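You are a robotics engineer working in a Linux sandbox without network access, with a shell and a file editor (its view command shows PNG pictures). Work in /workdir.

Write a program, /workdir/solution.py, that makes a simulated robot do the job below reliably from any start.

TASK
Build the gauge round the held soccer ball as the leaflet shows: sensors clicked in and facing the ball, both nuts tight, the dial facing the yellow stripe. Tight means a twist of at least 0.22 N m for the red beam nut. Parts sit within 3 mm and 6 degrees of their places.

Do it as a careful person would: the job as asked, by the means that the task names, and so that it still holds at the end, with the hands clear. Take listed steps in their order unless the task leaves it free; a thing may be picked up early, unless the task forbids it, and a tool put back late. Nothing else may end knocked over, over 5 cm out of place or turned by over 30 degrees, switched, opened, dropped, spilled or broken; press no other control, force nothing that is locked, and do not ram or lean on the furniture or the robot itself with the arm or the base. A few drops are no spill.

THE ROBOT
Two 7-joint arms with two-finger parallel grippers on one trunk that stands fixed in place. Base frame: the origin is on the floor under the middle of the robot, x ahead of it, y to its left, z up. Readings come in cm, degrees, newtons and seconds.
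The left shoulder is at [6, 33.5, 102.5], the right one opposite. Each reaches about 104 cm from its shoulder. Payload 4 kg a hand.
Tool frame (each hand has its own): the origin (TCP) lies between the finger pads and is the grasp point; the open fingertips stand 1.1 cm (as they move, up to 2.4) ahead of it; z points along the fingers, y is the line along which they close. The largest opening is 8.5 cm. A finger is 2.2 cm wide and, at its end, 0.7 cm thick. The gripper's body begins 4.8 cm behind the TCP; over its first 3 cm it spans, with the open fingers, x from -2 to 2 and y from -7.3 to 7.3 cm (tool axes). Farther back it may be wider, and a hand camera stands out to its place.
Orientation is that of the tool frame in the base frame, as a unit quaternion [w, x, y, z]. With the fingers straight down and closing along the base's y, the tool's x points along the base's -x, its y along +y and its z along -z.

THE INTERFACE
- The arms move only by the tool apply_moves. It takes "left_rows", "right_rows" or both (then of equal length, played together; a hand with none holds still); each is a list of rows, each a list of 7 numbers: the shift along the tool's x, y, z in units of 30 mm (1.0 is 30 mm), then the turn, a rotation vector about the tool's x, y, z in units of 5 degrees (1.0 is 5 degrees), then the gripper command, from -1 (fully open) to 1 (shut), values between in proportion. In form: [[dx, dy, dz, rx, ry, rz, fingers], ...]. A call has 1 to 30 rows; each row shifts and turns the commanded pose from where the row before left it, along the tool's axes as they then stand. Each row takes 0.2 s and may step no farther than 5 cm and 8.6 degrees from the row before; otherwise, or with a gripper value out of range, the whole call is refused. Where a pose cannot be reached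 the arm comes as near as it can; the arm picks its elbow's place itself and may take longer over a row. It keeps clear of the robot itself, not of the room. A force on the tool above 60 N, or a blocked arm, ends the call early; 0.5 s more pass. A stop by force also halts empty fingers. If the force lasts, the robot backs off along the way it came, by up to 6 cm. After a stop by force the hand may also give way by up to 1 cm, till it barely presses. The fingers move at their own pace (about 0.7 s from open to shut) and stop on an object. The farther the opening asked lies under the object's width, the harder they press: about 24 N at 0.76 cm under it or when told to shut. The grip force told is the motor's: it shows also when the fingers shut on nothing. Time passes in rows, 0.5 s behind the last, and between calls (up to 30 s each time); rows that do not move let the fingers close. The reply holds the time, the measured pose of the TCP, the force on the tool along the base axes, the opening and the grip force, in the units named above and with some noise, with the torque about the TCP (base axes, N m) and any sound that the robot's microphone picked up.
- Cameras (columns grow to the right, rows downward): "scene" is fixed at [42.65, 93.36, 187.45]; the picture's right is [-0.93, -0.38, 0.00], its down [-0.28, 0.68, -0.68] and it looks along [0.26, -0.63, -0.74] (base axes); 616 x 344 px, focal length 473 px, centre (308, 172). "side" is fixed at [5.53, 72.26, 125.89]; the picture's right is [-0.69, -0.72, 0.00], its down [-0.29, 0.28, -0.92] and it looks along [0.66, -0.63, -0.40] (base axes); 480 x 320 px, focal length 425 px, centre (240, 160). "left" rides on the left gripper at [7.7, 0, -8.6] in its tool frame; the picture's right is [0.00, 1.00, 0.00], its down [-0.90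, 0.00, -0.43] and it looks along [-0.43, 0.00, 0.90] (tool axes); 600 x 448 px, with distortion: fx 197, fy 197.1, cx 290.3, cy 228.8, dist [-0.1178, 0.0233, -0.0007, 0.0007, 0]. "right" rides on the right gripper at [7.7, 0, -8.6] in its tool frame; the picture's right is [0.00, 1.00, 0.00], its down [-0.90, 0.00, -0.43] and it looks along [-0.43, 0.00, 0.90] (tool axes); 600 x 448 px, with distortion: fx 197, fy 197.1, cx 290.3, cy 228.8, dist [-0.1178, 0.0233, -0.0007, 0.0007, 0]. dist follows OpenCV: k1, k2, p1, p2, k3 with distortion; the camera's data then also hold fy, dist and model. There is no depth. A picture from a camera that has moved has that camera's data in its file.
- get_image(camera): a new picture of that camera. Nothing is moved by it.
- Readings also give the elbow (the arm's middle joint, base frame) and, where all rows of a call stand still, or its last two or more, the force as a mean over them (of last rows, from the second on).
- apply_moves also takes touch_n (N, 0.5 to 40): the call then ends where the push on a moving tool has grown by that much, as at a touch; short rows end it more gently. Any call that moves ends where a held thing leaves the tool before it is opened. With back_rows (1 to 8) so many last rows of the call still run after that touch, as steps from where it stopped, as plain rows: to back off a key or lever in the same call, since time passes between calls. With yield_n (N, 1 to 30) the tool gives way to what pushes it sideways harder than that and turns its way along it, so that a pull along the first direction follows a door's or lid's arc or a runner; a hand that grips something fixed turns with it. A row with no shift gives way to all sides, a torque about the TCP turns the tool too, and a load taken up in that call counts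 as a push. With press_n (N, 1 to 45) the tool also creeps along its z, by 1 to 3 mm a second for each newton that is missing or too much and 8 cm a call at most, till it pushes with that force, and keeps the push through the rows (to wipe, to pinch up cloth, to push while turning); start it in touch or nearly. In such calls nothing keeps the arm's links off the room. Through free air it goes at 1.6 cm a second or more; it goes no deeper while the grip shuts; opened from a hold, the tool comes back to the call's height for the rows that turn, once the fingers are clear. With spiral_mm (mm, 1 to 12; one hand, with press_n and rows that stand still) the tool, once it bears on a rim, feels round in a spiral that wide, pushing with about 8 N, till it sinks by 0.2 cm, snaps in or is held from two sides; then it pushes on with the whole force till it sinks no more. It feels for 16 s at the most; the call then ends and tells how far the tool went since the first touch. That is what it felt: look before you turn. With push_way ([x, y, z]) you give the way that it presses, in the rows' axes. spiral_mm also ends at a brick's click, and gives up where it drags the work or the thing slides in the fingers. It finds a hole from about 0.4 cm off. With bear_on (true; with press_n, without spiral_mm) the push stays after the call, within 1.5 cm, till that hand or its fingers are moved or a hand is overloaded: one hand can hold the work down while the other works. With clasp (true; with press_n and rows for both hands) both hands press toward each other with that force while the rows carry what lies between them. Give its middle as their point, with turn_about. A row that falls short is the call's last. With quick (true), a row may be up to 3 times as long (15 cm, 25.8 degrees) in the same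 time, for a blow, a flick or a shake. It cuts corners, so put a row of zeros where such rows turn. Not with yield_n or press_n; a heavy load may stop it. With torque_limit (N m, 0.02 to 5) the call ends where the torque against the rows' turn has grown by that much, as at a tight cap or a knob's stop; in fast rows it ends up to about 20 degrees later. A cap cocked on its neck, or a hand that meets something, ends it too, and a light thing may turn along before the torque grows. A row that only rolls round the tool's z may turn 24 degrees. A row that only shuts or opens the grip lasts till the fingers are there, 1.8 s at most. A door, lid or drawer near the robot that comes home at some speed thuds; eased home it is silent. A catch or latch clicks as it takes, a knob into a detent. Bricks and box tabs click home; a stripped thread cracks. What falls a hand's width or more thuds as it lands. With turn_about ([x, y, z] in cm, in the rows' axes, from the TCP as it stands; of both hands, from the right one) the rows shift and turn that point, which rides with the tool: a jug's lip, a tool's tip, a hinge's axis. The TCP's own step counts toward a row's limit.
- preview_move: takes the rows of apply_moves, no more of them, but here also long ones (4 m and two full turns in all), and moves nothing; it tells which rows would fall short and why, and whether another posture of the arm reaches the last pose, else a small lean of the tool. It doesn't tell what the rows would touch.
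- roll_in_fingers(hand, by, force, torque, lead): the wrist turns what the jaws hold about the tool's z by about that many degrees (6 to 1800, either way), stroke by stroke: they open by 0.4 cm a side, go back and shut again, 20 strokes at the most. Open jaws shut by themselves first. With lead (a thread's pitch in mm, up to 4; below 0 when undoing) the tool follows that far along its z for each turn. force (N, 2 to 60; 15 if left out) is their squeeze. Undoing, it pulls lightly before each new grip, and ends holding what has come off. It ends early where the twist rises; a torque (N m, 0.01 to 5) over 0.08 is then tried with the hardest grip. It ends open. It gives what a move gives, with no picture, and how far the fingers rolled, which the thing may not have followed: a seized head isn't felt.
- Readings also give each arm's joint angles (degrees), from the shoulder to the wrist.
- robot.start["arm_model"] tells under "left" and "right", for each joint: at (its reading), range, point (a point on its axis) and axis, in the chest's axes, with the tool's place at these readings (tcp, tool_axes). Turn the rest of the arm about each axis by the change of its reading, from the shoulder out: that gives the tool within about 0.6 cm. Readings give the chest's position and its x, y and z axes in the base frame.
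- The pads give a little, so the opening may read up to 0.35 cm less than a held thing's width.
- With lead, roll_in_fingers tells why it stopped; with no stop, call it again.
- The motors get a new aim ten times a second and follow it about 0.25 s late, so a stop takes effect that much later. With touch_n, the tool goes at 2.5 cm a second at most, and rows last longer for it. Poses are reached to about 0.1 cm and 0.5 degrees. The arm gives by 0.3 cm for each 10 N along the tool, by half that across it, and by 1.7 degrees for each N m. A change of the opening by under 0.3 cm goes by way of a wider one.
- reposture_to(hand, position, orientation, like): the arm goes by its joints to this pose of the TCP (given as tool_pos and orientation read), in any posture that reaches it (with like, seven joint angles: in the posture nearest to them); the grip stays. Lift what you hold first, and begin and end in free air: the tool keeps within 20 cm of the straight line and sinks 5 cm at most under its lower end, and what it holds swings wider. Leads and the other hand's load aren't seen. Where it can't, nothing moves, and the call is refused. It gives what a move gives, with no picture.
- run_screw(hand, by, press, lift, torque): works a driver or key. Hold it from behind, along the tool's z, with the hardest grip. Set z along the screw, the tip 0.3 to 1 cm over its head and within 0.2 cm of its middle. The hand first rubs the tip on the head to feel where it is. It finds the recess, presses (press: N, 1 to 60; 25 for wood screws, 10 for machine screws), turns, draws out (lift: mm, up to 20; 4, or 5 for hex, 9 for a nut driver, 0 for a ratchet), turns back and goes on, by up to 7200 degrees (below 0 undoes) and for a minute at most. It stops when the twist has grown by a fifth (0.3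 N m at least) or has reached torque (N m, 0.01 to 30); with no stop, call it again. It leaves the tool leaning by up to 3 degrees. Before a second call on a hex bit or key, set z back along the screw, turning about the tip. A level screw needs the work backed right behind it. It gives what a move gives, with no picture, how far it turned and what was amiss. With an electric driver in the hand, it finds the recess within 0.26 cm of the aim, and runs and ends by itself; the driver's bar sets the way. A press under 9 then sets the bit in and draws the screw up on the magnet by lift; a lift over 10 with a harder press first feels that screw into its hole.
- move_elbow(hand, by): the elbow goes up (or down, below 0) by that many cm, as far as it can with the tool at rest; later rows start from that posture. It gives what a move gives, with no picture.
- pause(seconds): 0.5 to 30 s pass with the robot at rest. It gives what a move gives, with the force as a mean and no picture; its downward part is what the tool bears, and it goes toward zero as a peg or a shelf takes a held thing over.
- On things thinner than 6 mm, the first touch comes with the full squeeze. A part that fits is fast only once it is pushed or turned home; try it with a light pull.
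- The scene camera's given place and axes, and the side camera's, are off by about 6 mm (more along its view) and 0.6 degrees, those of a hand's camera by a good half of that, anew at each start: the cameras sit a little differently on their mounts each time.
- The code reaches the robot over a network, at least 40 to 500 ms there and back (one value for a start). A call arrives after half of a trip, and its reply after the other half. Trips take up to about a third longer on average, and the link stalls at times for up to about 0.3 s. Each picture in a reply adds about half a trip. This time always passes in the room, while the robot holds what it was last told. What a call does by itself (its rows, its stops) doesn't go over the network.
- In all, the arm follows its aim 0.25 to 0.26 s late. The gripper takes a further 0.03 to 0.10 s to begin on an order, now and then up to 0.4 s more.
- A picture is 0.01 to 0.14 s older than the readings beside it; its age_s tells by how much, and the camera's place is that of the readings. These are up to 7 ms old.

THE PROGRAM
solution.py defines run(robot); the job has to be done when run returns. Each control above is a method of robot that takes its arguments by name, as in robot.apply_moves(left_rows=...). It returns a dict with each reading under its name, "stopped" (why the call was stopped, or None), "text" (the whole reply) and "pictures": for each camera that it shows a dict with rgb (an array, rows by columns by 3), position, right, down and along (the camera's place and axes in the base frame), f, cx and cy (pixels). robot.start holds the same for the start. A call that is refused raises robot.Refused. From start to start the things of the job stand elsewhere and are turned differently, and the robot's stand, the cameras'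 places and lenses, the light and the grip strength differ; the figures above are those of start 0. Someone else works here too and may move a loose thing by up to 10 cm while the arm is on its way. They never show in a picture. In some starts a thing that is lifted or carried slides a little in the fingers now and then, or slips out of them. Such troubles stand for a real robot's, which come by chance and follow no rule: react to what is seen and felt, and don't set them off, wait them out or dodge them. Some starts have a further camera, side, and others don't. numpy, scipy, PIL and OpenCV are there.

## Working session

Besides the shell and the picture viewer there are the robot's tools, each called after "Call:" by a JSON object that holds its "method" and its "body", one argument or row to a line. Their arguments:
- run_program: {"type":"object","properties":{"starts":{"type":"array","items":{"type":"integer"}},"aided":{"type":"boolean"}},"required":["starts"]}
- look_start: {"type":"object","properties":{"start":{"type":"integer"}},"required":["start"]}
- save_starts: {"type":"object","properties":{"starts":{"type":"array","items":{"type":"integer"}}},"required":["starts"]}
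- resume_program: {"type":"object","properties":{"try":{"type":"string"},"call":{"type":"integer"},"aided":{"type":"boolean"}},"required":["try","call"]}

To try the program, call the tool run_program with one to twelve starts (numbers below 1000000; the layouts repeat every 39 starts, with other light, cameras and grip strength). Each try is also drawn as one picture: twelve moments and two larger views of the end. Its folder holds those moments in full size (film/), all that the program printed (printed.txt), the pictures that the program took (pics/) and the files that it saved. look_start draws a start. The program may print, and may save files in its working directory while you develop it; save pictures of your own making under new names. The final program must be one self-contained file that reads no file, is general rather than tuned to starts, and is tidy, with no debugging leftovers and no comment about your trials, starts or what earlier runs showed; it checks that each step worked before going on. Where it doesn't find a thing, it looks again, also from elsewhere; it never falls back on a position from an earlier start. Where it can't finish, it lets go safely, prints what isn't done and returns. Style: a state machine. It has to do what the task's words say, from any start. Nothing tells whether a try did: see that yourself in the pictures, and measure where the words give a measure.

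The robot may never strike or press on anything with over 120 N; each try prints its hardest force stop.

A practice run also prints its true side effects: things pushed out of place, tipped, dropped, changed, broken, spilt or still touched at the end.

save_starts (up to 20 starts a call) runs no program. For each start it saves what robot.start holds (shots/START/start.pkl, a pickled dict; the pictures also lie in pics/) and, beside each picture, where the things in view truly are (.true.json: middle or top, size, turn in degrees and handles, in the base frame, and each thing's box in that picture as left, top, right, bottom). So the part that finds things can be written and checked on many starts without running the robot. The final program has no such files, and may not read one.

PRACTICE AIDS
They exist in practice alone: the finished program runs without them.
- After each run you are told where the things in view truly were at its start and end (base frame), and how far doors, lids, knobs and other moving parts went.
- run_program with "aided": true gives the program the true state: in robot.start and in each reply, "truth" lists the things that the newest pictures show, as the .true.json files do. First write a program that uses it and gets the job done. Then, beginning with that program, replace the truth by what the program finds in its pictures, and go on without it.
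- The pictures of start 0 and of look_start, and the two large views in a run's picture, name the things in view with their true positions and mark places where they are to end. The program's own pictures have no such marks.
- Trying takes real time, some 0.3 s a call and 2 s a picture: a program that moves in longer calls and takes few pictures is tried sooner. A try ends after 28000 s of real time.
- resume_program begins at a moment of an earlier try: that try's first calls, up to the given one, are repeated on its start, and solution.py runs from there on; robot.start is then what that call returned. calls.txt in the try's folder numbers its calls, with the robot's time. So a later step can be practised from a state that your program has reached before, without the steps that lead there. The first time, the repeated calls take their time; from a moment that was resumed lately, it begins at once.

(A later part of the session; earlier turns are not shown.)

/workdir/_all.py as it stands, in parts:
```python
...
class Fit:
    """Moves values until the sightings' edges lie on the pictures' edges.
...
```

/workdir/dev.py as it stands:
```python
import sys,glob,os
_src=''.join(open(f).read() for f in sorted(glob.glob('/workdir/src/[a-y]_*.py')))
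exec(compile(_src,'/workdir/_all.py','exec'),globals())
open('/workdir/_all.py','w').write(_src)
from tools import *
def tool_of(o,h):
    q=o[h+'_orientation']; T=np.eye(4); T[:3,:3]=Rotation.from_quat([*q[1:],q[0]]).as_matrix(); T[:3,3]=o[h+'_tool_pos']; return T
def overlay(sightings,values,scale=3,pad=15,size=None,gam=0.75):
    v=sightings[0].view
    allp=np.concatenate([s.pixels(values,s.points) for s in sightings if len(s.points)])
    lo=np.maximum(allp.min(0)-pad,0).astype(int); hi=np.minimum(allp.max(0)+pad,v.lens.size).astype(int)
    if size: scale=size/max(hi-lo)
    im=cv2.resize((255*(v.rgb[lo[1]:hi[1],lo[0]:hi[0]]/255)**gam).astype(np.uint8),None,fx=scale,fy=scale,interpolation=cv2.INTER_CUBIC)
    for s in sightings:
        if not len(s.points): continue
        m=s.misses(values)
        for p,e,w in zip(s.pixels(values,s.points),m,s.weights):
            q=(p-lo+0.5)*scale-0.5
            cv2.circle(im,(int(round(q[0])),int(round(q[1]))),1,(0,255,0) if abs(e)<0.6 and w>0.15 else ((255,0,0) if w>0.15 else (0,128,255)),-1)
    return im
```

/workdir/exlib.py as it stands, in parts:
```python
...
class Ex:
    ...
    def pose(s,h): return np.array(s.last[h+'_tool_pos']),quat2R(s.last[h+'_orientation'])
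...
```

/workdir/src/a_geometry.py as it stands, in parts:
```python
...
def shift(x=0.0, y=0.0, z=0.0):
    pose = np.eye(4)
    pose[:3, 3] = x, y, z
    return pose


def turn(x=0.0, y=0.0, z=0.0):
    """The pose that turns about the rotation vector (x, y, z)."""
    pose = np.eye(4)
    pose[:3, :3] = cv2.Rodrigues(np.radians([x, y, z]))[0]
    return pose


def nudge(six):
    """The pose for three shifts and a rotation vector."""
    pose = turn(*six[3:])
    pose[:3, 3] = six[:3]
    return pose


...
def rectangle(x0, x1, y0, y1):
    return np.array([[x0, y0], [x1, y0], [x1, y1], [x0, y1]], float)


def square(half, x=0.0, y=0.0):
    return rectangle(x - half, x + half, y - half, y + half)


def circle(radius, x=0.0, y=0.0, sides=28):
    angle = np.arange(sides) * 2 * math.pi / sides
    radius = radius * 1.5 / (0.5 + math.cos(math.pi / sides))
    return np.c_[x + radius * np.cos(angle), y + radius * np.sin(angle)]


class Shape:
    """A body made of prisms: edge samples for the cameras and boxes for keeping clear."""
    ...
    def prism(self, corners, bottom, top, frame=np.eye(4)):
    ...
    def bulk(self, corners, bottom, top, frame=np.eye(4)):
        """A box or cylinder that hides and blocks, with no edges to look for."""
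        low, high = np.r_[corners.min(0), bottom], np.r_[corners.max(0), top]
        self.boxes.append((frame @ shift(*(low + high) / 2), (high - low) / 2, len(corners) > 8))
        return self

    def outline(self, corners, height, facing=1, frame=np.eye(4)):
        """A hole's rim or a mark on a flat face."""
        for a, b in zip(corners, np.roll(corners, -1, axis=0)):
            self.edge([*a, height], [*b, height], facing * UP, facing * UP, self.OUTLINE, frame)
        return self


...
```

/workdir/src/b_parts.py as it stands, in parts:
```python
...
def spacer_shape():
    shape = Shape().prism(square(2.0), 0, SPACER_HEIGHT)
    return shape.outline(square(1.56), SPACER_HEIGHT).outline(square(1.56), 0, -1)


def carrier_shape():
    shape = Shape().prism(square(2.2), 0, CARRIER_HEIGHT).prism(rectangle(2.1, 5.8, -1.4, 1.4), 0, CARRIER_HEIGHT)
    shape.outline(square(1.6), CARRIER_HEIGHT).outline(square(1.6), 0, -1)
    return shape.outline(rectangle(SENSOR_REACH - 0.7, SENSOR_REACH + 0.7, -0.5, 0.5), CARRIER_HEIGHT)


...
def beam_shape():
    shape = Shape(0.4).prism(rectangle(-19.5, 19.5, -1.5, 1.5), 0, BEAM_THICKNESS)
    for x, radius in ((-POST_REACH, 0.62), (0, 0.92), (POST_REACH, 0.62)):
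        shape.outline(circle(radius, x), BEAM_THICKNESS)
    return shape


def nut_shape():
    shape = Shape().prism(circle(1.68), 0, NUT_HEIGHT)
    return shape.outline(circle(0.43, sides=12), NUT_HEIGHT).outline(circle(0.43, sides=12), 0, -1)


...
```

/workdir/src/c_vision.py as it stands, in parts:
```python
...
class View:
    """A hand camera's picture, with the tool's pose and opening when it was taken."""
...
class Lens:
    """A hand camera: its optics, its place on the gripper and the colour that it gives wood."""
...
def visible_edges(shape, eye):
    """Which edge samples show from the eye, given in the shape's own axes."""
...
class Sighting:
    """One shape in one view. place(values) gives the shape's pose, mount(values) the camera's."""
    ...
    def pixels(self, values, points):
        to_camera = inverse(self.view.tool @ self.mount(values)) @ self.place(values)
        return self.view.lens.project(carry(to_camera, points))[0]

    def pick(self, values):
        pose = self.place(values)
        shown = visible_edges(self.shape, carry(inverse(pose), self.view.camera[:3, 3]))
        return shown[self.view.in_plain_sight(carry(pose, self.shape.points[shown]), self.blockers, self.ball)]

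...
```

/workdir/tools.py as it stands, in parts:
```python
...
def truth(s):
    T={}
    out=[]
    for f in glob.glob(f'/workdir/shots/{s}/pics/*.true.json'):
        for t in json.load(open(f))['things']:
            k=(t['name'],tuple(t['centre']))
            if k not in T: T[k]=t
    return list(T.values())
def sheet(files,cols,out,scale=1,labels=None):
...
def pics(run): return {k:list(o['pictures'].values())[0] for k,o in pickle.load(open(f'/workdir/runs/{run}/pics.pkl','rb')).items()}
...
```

View /workdir/start0/pics/000_scene.png

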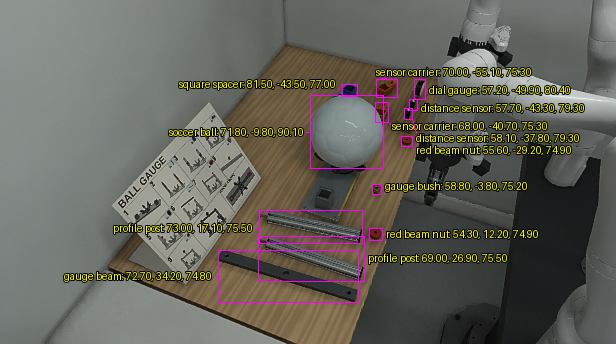

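```bash
cd /workdir && ls v runs/004_start0 runs/004_start0/pics; python3 -c "
from tools import *
for t in truth(0): print({k:v for k,v in t.items() if k!='box'})
"
```

```text
runs/004_start0:
calls.txt
film
film.png
pics
pics.pkl
printed.txt
solution.py

runs/004_start0/pics:
000_left.json
000_left.png
000_right.json
000_right.png
000_scene.json
000_scene.png
000_side.json
000_side.png
007_left.json
007_left.png
008_right.json
008_right.png
013_left.json
013_left.png
015_left.json
015_left.png
017_left.json
017_left.png
020_left.json
020_left.png
022_left.json
022_left.png
025_left.json
025_left.png

v:
a.png
b.png
{'name': 'profile post', 'centre': [73.0, 17.1, 75.5], 'size': [3.0, 3.0, 30.6], 'yaw': -82.0, 'tilt': 90, 'foot_top_z': [74.0, 77.0]}
{'name': 'square spacer', 'centre': [83.0, -36.9, 77.0], 'size': [4.0, 4.0, 6.0], 'yaw': -119.0, 'tilt': 0, 'foot_top_z': [74.0, 80.0]}
{'name': 'sensor carrier', 'centre': [68.0, -40.7, 75.3], 'size': [8.0, 4.4, 2.6], 'yaw': -87.0, 'tilt': 0, 'foot_top_z': [74.0, 76.6]}
{'name': 'profile post', 'centre': [69.0, 26.9, 75.5], 'size': [3.0, 3.0, 30.6], 'yaw': -89.0, 'tilt': 90, 'foot_top_z': [74.0, 77.0]}
{'name': 'square spacer', 'centre': [81.5, -43.5, 77.0], 'size': [4.0, 4.0, 6.0], 'yaw': -100.0, 'tilt': 0, 'foot_top_z': [74.0, 80.0]}
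{'name': 'sensor carrier', 'centre': [70.0, -55.1, 75.3], 'size': [8.0, 4.4, 2.6], 'yaw': -115.0, 'tilt': 0, 'foot_top_z': [74.0, 76.6]}
{'name': 'gauge beam', 'centre': [72.7, 34.2, 74.8], 'size': [39.0, 3.0, 1.6], 'yaw': 4.0, 'tilt': 0, 'foot_top_z': [74.0, 75.6]}
{'name': 'gauge bush', 'centre': [58.8, -3.8, 75.2], 'size': [2.6, 2.6, 2.4], 'yaw': -112.0, 'tilt': 0, 'foot_top_z': [74.0, 76.4]}
{'name': 'dial gauge', 'centre': [57.2, -49.9, 80.4], 'size': [5.6, 2.0, 11.7], 'yaw': -94.0, 'tilt': 1, 'foot_top_z': [74.6, 86.3]}
{'name': 'distance sensor', 'centre': [58.1, -37.8, 79.3], 'size': [2.4, 1.8, 4.2], 'yaw': -94.0, 'tilt': 0, 'foot_top_z': [77.2, 81.4]}
{'name': 'red beam nut', 'centre': [54.3, 12.2, 74.9], 'size': [3.4, 3.4, 1.8], 'yaw': -88.0, 'tilt': 0, 'foot_top_z': [74.0, 75.8]}
{'name': 'distance sensor', 'centre': [57.7, -43.3, 79.3], 'size': [2.4, 1.8, 4.2], 'yaw': -94.0, 'tilt': 0, 'foot_top_z': [77.2, 81.4]}
{'name': 'red beam nut', 'centre': [55.6, -29.2, 74.9], 'size': [3.4, 3.4, 1.8], 'yaw': -75.0, 'tilt': 0, 'foot_top_z': [74.0, 75.8]}
{'name': 'soccer ball', 'centre': [71.8, -9.8, 90.1], 'size': [22.0, 22.0, 22.0], 'yaw': 150.0, 'tilt': 127, 'foot_top_z': [74.5, 105.6]}
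```

```bash
cd /workdir && python3 -c "
from tools import *
P=pics('004_start0'); print(list(P))
sheet([P[k]['rgb'] for k in list(P)[-6:]],3,'v/a.png',0.9,list(P)[-6:])
P=pics('005_start0'); print(list(P))
sheet([P[k]['rgb'] for k in P],4,'v/b.png',0.8,list(P))
"
```

```text
['l0', 'r0', 'leaf0', 'leaf1', 'leaf2', 'leaf3', 'leaf4', 'leaf5']
['sock0', 'sock1', 'stud', 'foot', 'beamc', 'beame', 'nut', 'bush', 'spacer', 'carr0', 'carr1', 'sens0', 'sens1', 'dial0', 'sens2', 'sens3']
```

View /workdir/v/a.png

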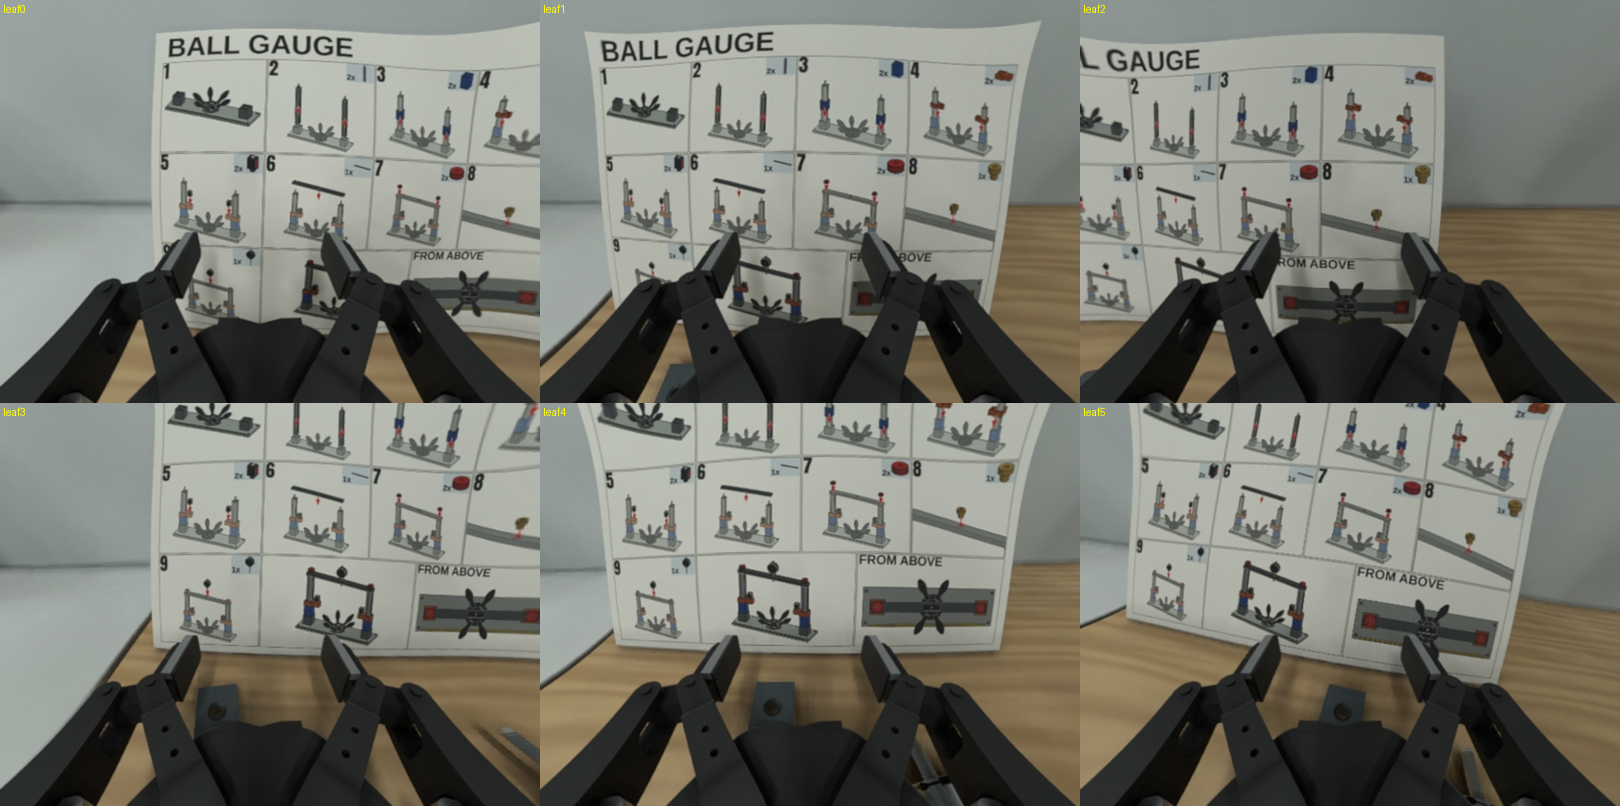

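View /workdir/v/b.png

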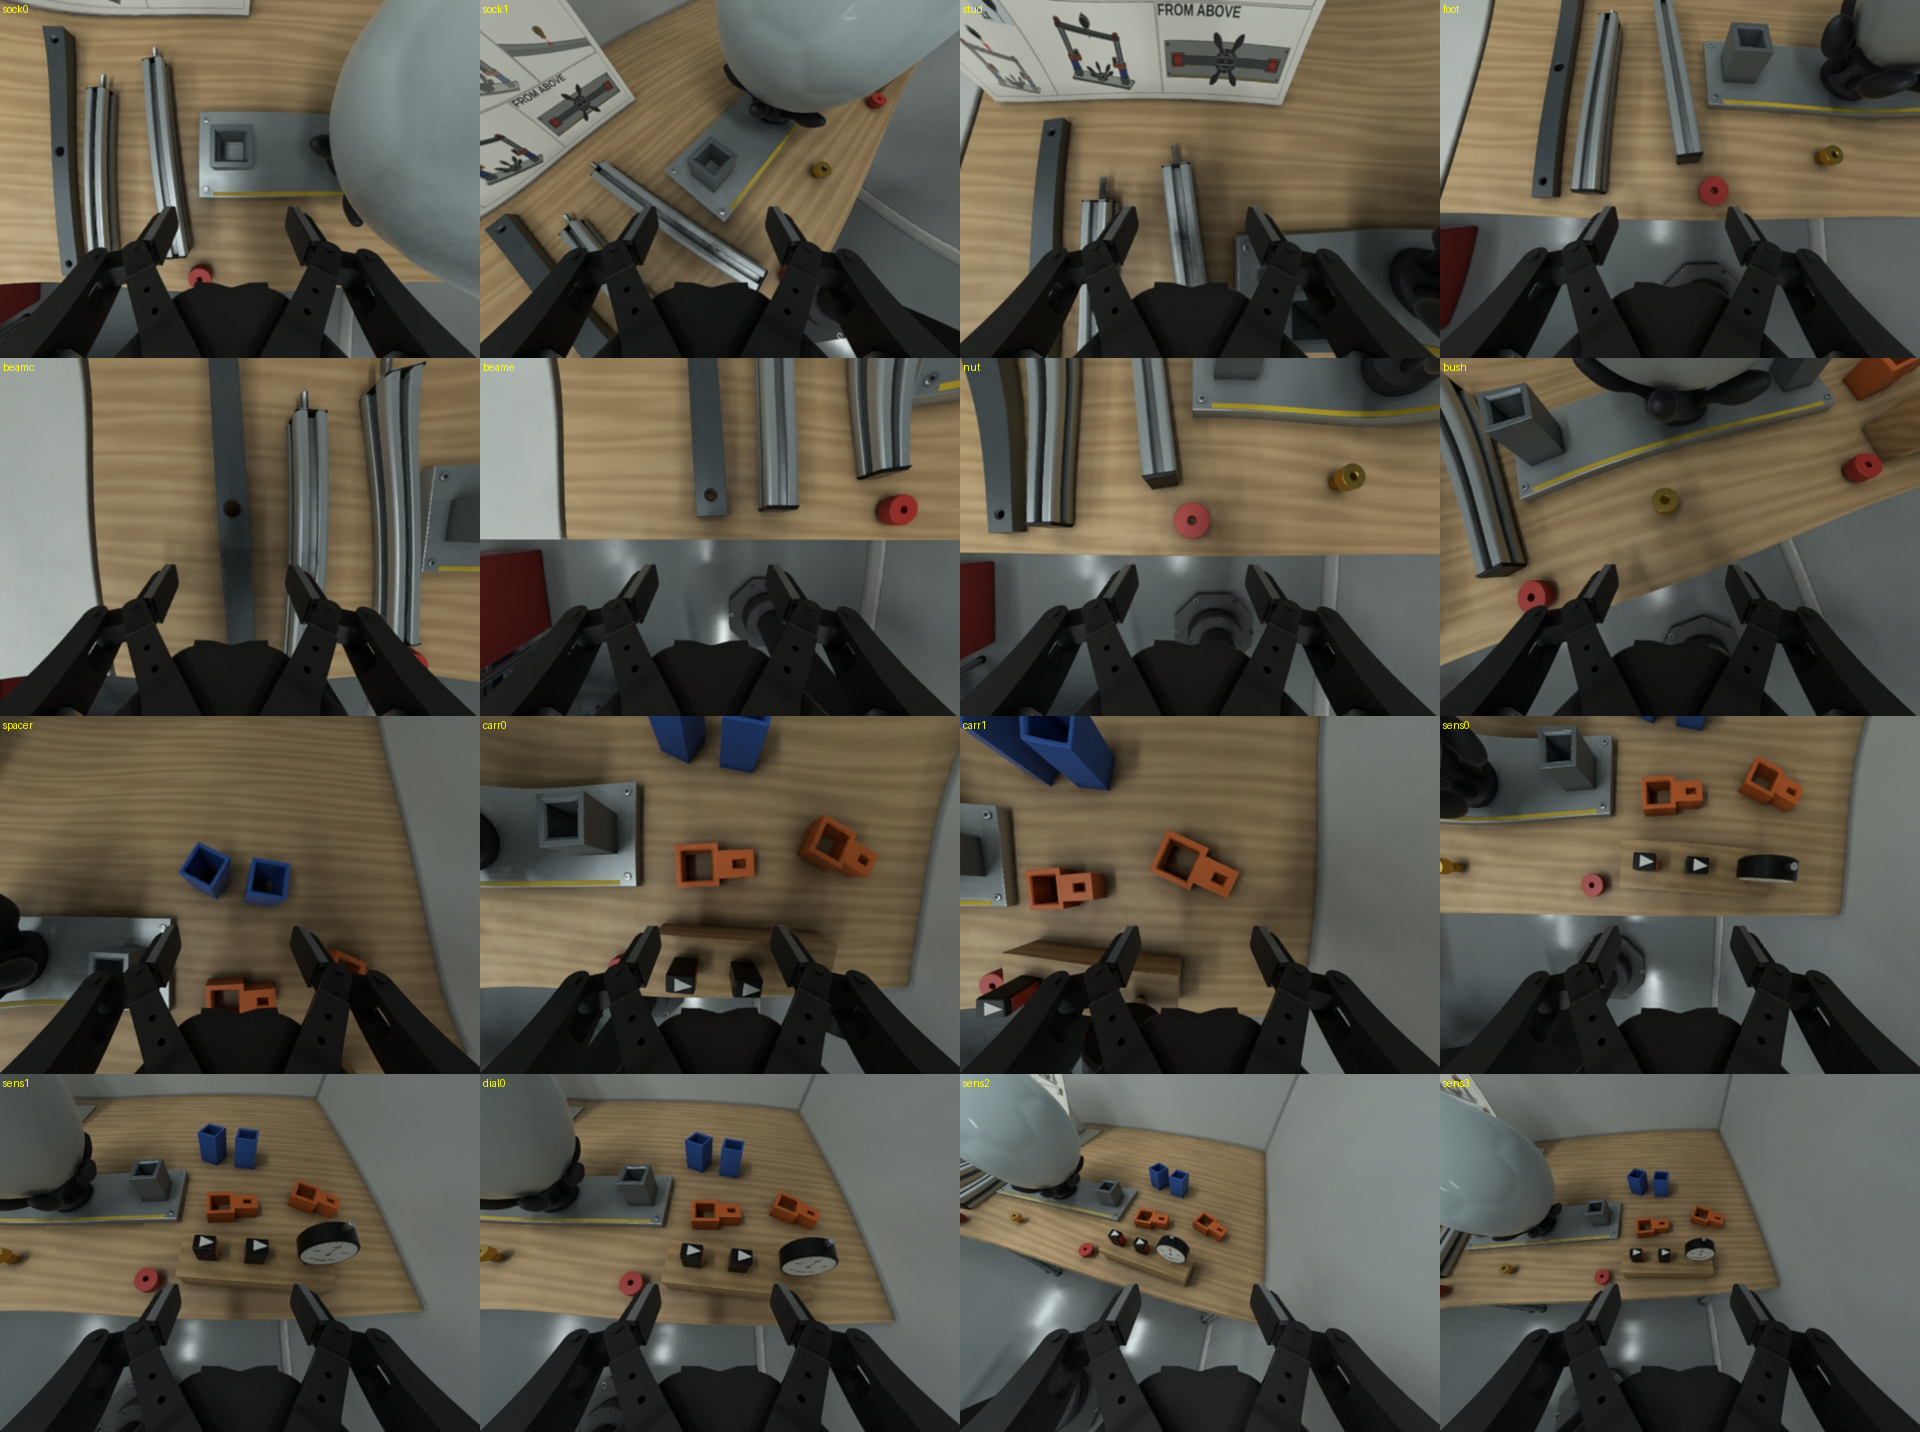

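```bash
cd /workdir && cat >> dev.py <<'E'
class DimSighting(Sighting):
    """shape rebuilt from values"""
    def __init__(s,view,make,idx,place,**k):
        s.make,s.idx,s.cache=make,idx,{}
        super().__init__(view,None,place,**k)
    def shp(s,values):
        k=tuple(np.round(values[s.idx],6))
        if k not in s.cache: s.cache[k]=s.make(*k)
        return s.cache[k]
    def measure(s,values,reach):
        s.shape=s.shp(values); s.sel=s.pick(values); s.cur=None; Sighting.measure(s,values,reach)
    def misses(s,values):
        sh=s.shp(values); assert len(sh.points)==len(s.shape.points)
        return ((s.pixels(values,sh.points[s.sel])-s.found)*s.normals).sum(1)
class FixedShape(Shape):
    def __init__(s,n): super().__init__(); s.n=n
    def edge(s,a,b,*r):
        L=np.linalg.norm(np.subtract(a,b)); s.spacing=L/s.n; Shape.edge(s,a,b,*r)
E
cat > t4.py <<'E'
from dev import *
st=pickle.load(open('shots/0/start.pkl','rb')); P=pics('005_start0')
L={h:Lens(st['pictures'][h],tool_of(st,h)) for h in ('left','right')}
KL=['sock0','sock1','foot','nut','bush','stud','beamc','beame']; KR=['spacer','carr0','carr1','sens0','sens1','dial0','sens2','sens3']
V={k:View(P[k],L['left' if k in KL else 'right'],8.54) for k in P}
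ball=np.array([71.8,-9.8,90.1])
cache={}
def mk(*d):
    if d in cache: return cache[d]
    s=FixedShape(50).prism(rectangle(-6-d[0],6+d[0],-22-d[1],22+d[1]),-1-d[2],0)
    s.outline(rectangle(-5.8+d[3],-5.3+d[4],-20-d[5],20+d[5]),0)
    s.n=14
    for y in (-17.5-d[6],17.5+d[6]):
        s.prism(square(2.3+d[7],0,y),0,5+d[8]); s.outline(square(1.75+d[9],0,y),5+d[8])
    s.bulk(circle(4.5),0,3).bulk(circle(10),3,8); cache[d]=s
    return s
def mount(k):
    g=V[k].lens.given
    return (lambda x:g@nudge(x[4:10])) if k in KL else (lambda x:g@nudge(x[10:16]))
S=[DimSighting(v,mk,slice(16,26),lambda x:shift(71.8+x[0],-9.8+x[1],75+x[2])@turn(z=x[3]),ball=ball,mount=mount(k)) for k,v in V.items()]
N=26; sp=[1,1,1,2]+[.4,.4,.4,.5,.5,.5]*2+[.3]*10
T=truth(0)
def add(shape,pose,keys):
    global N
    i=N; N+=3; sp.extend([.2,.2,1])
    for k in keys: S.append(Sighting(V[k],shape,lambda x,i=i:shift(x[i],x[i+1],0)@pose@turn(z=x[i+2]),ball=ball,mount=mount(k)))
for t in T:
    c=t['centre']
    if t['name']=='square spacer': add(spacer_shape(),shift(c[0],c[1],74)@turn(z=t['yaw']),['spacer','sens1','dial0'])
    if t['name']=='gauge beam': add(beam_shape(),shift(c[0],c[1],74)@turn(z=t['yaw']),['sock0','beamc','beame','foot','stud'])
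    if t['name']=='red beam nut': add(nut_shape(),shift(c[0],c[1],74),['nut','foot','beame'] if c[1]>0 else ['sens0','sens1','dial0'])
    if t['name']=='sensor carrier': add(carrier_shape(),shift(c[0],c[1],74)@turn(z=t['yaw'])@shift(-1.8),['carr0','carr1','sens0','sens1'])
f=Fit(S,sp,reaches=(6,4,3,2,2,1.5,1.5))
v=f.values;print(v[:4],v[4:10],v[10:16],'\n',v[16:26],f.doubt[16:26],'\n',v[26:].reshape(-1,3),f.support)
pickle.dump({'left':L['left'].given@nudge(v[4:10]),'right':L['right'].given@nudge(v[10:16])},open('mount005.pkl','wb'))
sheet([overlay([s for s in S if s.view is V[k]],v,size=800) for k in ['sock0','nut','carr0','sens0']],2,'v/a.png')
E
python3 t4.py
```

```text
[ 0.039 -0.021  0.148  0.038] [ 0.108  0.275 -0.092  0.108 -0.115 -0.158] [-0.21  -0.001  0.257 -0.177  0.158 -0.011] 
 [ 0.006  0.005  0.053 -0.228 -0.429 -0.05   0.049 -0.038 -0.113 -0.242] [0.006 0.014 0.014 0.014 0.012 0.017 0.016 0.006 0.011 0.007] 
 [[ 0.028 -0.062 -0.468]
 [ 0.083 -0.008 -0.166]
 [ 0.06  -0.041  0.112]
 [ 0.004 -0.036  0.271]
 [ 0.003  0.03  -0.269]
 [-0.022  0.041 -0.011]
 [ 0.039 -0.064 -0.005]] 0.7981713185755535
```

View /workdir/v/a.png

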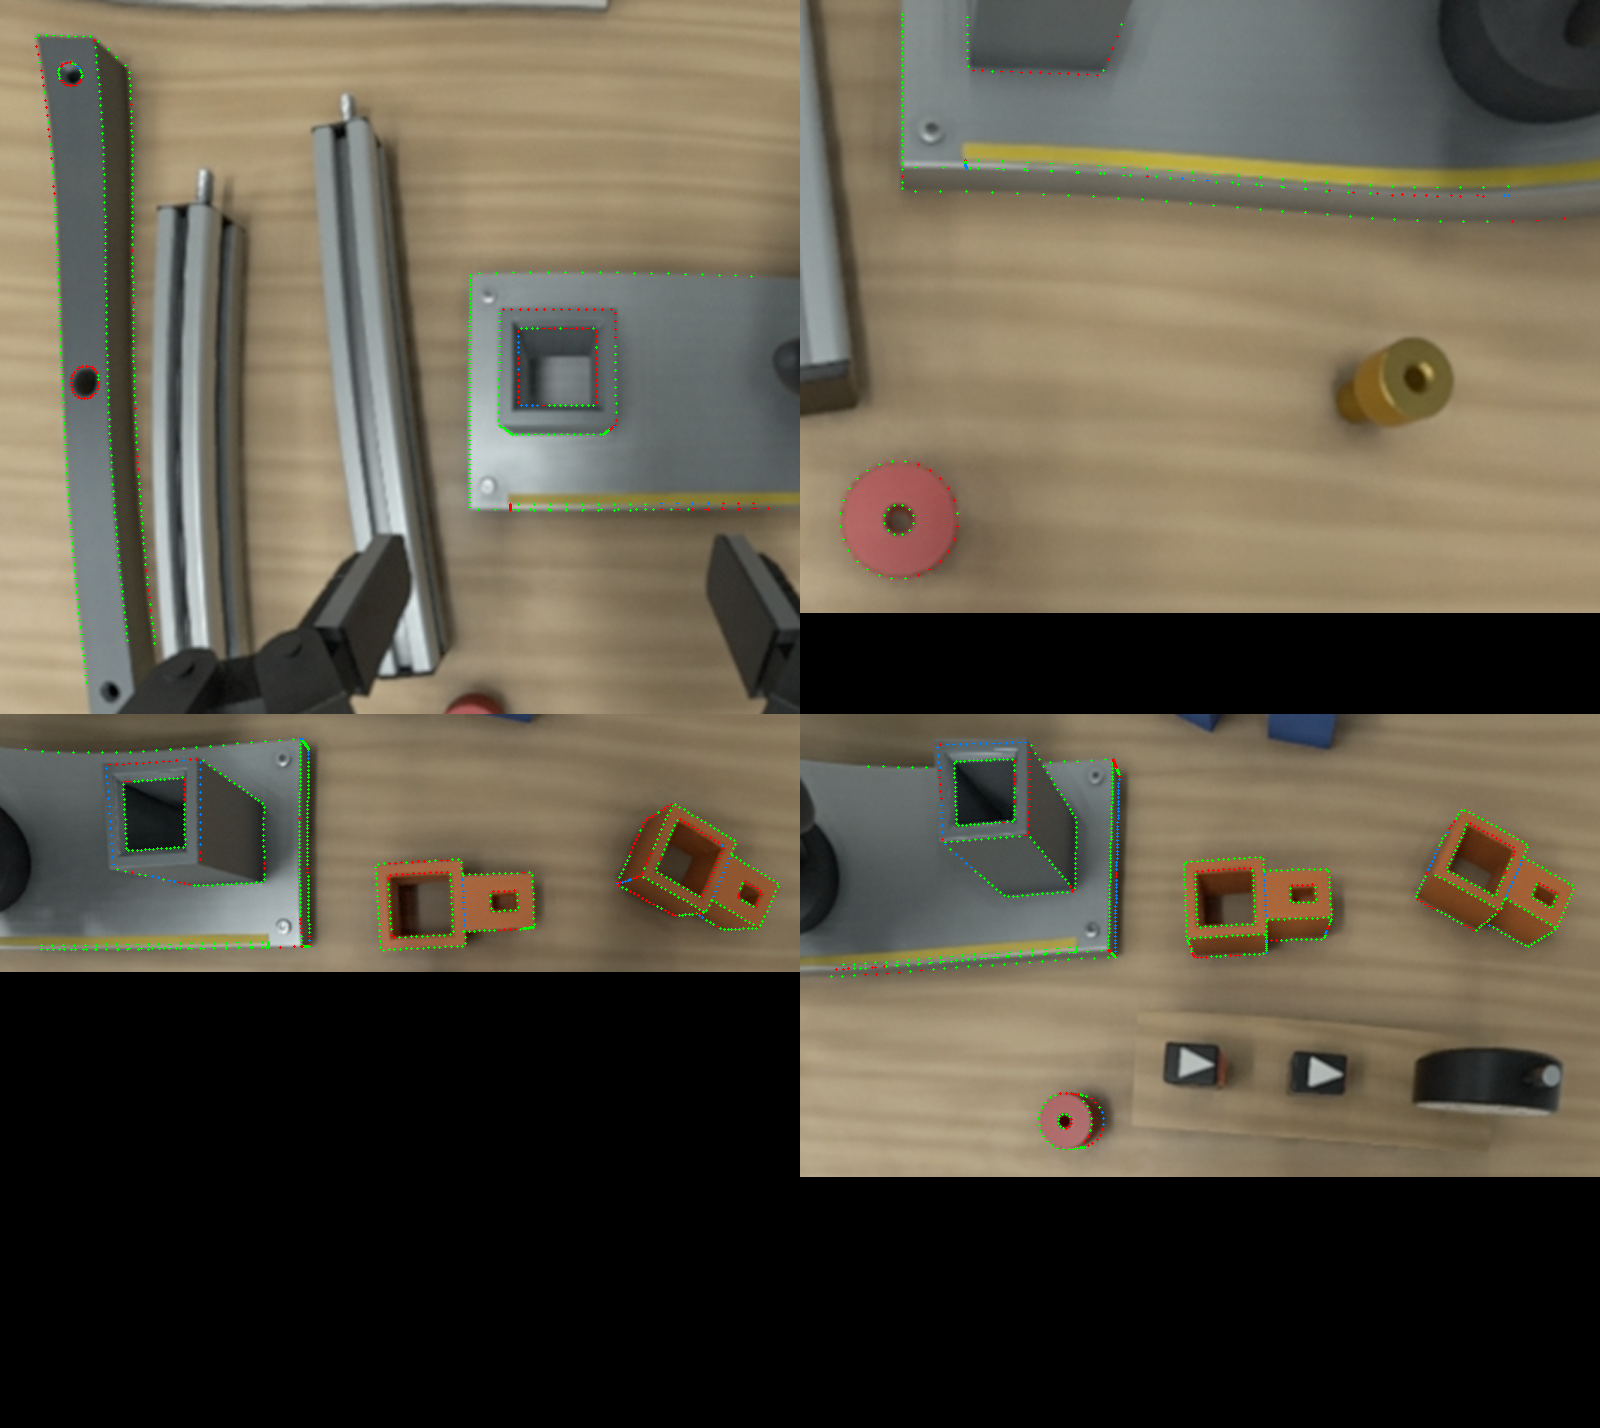

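```bash
cd /workdir && sed -i 's/-1-d\[2\],0/-1.2-d[2],0/; s/-5.8+d\[3\],-5.3+d\[4\]/-5.7+d[3],-5.0+d[4]/; s/75+x\[2\]/75.2+x[2]/; s/0,5+d\[8\]); s.outline(square(1.75+d\[9\],0,y),5+d\[8\])/0,5+d[8]); s.outline(square(1.55+d[9],0,y),4.8+d[8])/; s/reaches=(6,4,3,2,2,1.5,1.5)/reaches=(5,4,3,2,2,1.5,1.5,1.5,1.5)/' t4.py && sed -i "s/for k in \['sock0','nut','carr0','sens0'\]/for k in ['sock1','nut','bush','sens1']/" t4.py && python3 t4.py; python3 -c "
from tools import *
P=pics('005_start0'); c=P['nut']; print({k:(v if k!='rgb' else v.shape) for k,v in c.items()}); print(repr(c['right'][0]),repr(c['position'][0]))"
```

```text
[ 0.034 -0.013  0.025 -0.026] [ 0.111  0.285 -0.061  0.202 -0.147 -0.127] [-0.204  0.008  0.245 -0.176  0.13  -0.043] 
 [-0.014  0.022 -0.038 -0.395 -0.176  0.027  0.039 -0.033 -0.017  0.   ] [0.007 0.014 0.018 0.016 0.012 0.012 0.014 0.005 0.012 0.3  ] 
 [[ 0.019 -0.054 -0.586]
 [ 0.075  0.002 -0.19 ]
 [ 0.055 -0.025  0.096]
 [ 0.005 -0.029  0.267]
 [ 0.028  0.03  -0.261]
 [-0.008  0.045 -0.005]
 [ 0.025 -0.053 -0.004]] 0.8209682330254745
{'position': array([52.74, 12.2 , 90.03]), 'right': array([-0.001, -1.   , -0.002]), 'down': array([-1.   ,  0.001,  0.007]), 'along': array([-0.007,  0.002, -1.   ]), 'f': 197.0, 'cx': 290.3, 'cy': 228.8, 'fy': 197.1, 'dist': array([-0.118,  0.023, -0.001,  0.001,  0.   ]), 'model': 'radial', 'age_s': 0.049, 'rgb': (448, 600, 3)}
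np.float64(-0.0006) np.float64(52.74)
```

View /workdir/v/a.png

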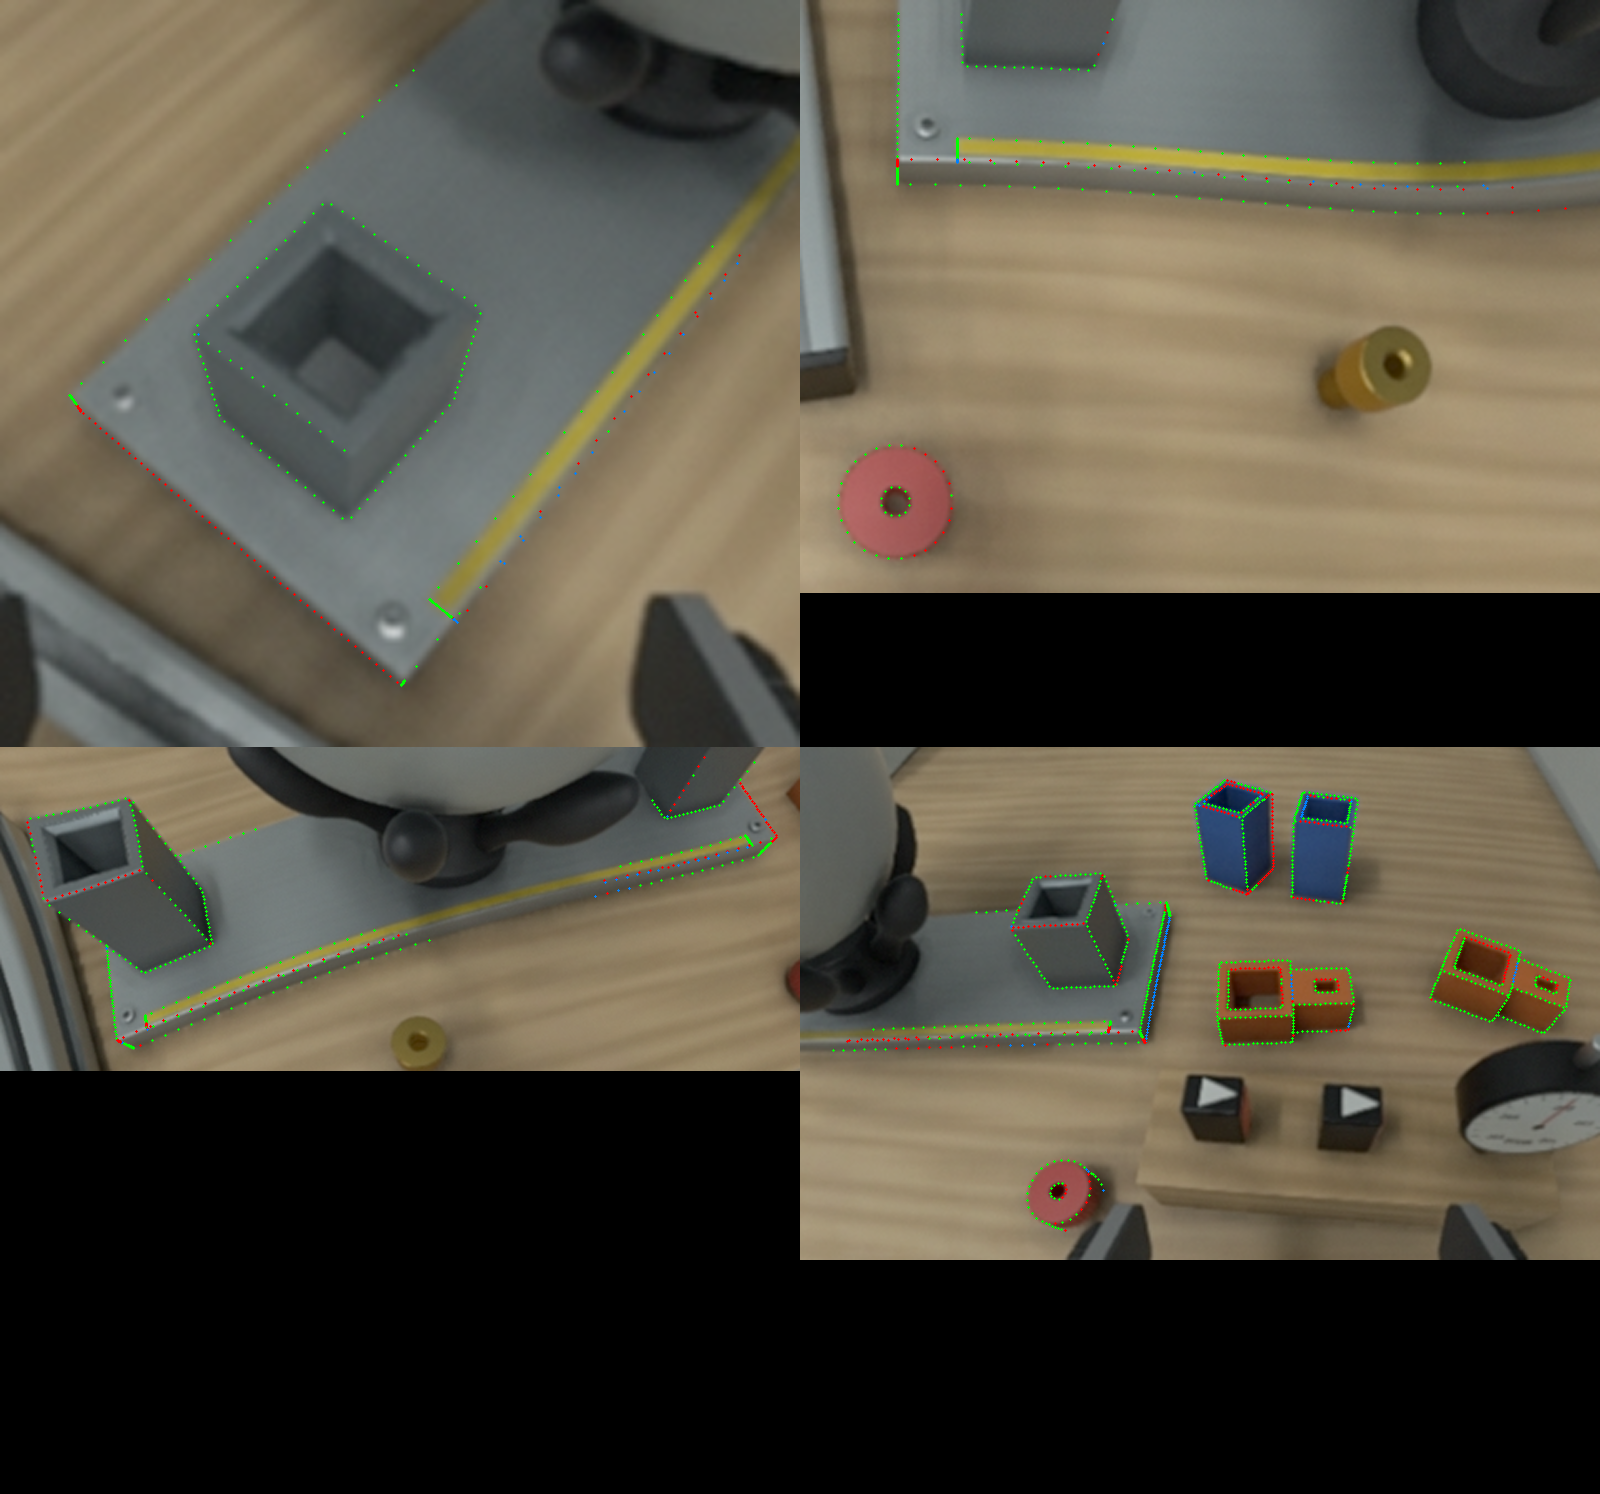

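```bash
cd /workdir && cat > t5.py <<'E'
from dev import *
st=pickle.load(open('shots/0/start.pkl','rb')); P=pics('005_start0'); M=pickle.load(open('mount005.pkl','rb'))
L={h:Lens(st['pictures'][h],tool_of(st,h)) for h in ('left','right')}
for h in L: L[h].mount=M[h]
KL=['sock0','sock1','foot','nut','bush','stud','beamc','beame']
V={k:View(P[k],L['left' if k in KL else 'right'],8.54) for k in P}
def mk(*d):
    s=FixedShape(12)
    for side in (0,180): s.prism(rectangle(-1.1-d[0],1.1+d[0],4.27+d[1],4.27+0.66+d[2]),1.1-3.75+d[4],1.1+d[3],turn(z=side))
    return s
ims=[]
for ks in (['stud','sock1'],['spacer','carr1']):
    S=[]
    for k in ks:
        v=V[k]; s=DimSighting(v,mk,slice(0,5),lambda x,v=v:v.tool@shift(x[5],x[6],0)); s.pick=lambda x,s=s,v=v:(lambda i:i[s.shape.points[i,2]>-1.0])(visible_edges(s.shape,v.lens.mount[:3,3])); S.append(s)
    f=Fit(S,[.03,.3,.3,.3,.3,.2,.2],reaches=(5,4,3,2,2,1.5)); print(f.values,f.support)
    for s in S: s.points=s.shp(f.values).points[s.sel]
    ims.append(overlay(S[:1],f.values,size=1200,pad=25,gam=.6))
def mkd(*d):
    s=FixedShape(1).prism(circle(2.8+d[0],sides=48),-1-d[1],1+d[2],turn(y=-90))
    s.prism(circle(0.4+d[3],sides=12),2.9,3.7+d[4]); return s
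S=[DimSighting(V[k],mkd,slice(0,5),lambda x:shift(57.2+x[5],-49.9+x[6],82.6+x[7])@turn(z=-4+x[8])@turn(x[9],x[10],0)) for k in ['sens0','sens1','dial0','sens2','sens3']]
f=Fit(S,[.1,.1,.1,.2,.2,.3,.3,.5,2,1,1],reaches=(5,4,3,2,2,1.5)); print('dial',f.values,f.support)
for s in S: s.points=s.shp(f.values).points[s.sel]
im2=[overlay([s],f.values,size=400) for s in S[:3]]
def mkb(*d):
    s=FixedShape(1).prism(circle(1.3+d[0]),1.6+d[1],2.4).prism(circle(0.8+d[2]),0,1.6+d[1]); return s.outline(circle(.5+d[3]),2.4)
S=[DimSighting(V[k],mkb,slice(0,4),lambda x:shift(58.8+x[4],-3.8+x[5],74)) for k in ['sock1','foot','nut','bush','sens2','sens3']]
f=Fit(S,[.1,.4,.2,.2,.3,.3],reaches=(5,4,3,2,2,1.5)); print('bush',f.values,f.support)
for s in S: s.points=s.shp(f.values).points[s.sel]
im2+=[overlay([s],f.values,size=400) for s in S[:3]]
def mks(*d):
    s=FixedShape(10).prism(rectangle(-1.2-d[0],1.2+d[1],-0.9-d[2],0.9+d[2]),78.4+d[3],81.4+d[4])
    return s.outline(np.array([[-0.5+d[5],-0.7-d[6]],[1.1+d[7],0],[-0.5+d[5],0.7+d[6]]]),81.4+d[4])
S=[DimSighting(V[k],mks,slice(0,8),lambda x,c=c,i=i:shift(c[0]+x[8+i],c[1]+x[9+i],0)@turn(z=-94+x[12])) for k in ['sens0','sens1','dial0','carr0','sens2'] for c,i in (((58.1,-37.8),0),((57.7,-43.3),2))]
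f=Fit(S,[.1,.1,.1,.3,.1,.3,.2,.2,.1,.1,.1,.1,1],reaches=(3,3,2,2,1.5)); print('sens',f.values,f.support)
for s in S: s.points=s.shp(f.values).points[s.sel]
im2+=[overlay([s],f.values,size=400) for s in (S[0],S[2],S[7])]
sheet(ims,1,'v/a.png'); sheet(im2,3,'v/b.png')
E
python3 t5.py
```

```text
[ 0.027 -0.018 -0.144 -0.092  0.     0.084  0.051] 0.6190476190476191
[ 0.021  0.023 -0.118 -0.064  0.     0.086  0.104] 0.5059523809523809
dial [-0.272  0.028 -0.016 -0.087  0.111  0.048 -0.084 -0.094 -0.13   0.739  0.229] 0.9019607843137255
bush [-0.035 -0.193 -0.066 -0.033  0.058  0.04 ] 0.8309278350515464
sens [-0.1   -0.053 -0.101 -0.161  0.068  0.086 -0.071  0.082  0.027 -0.053  0.039 -0.028 -0.007] 0.8801611278952669
```

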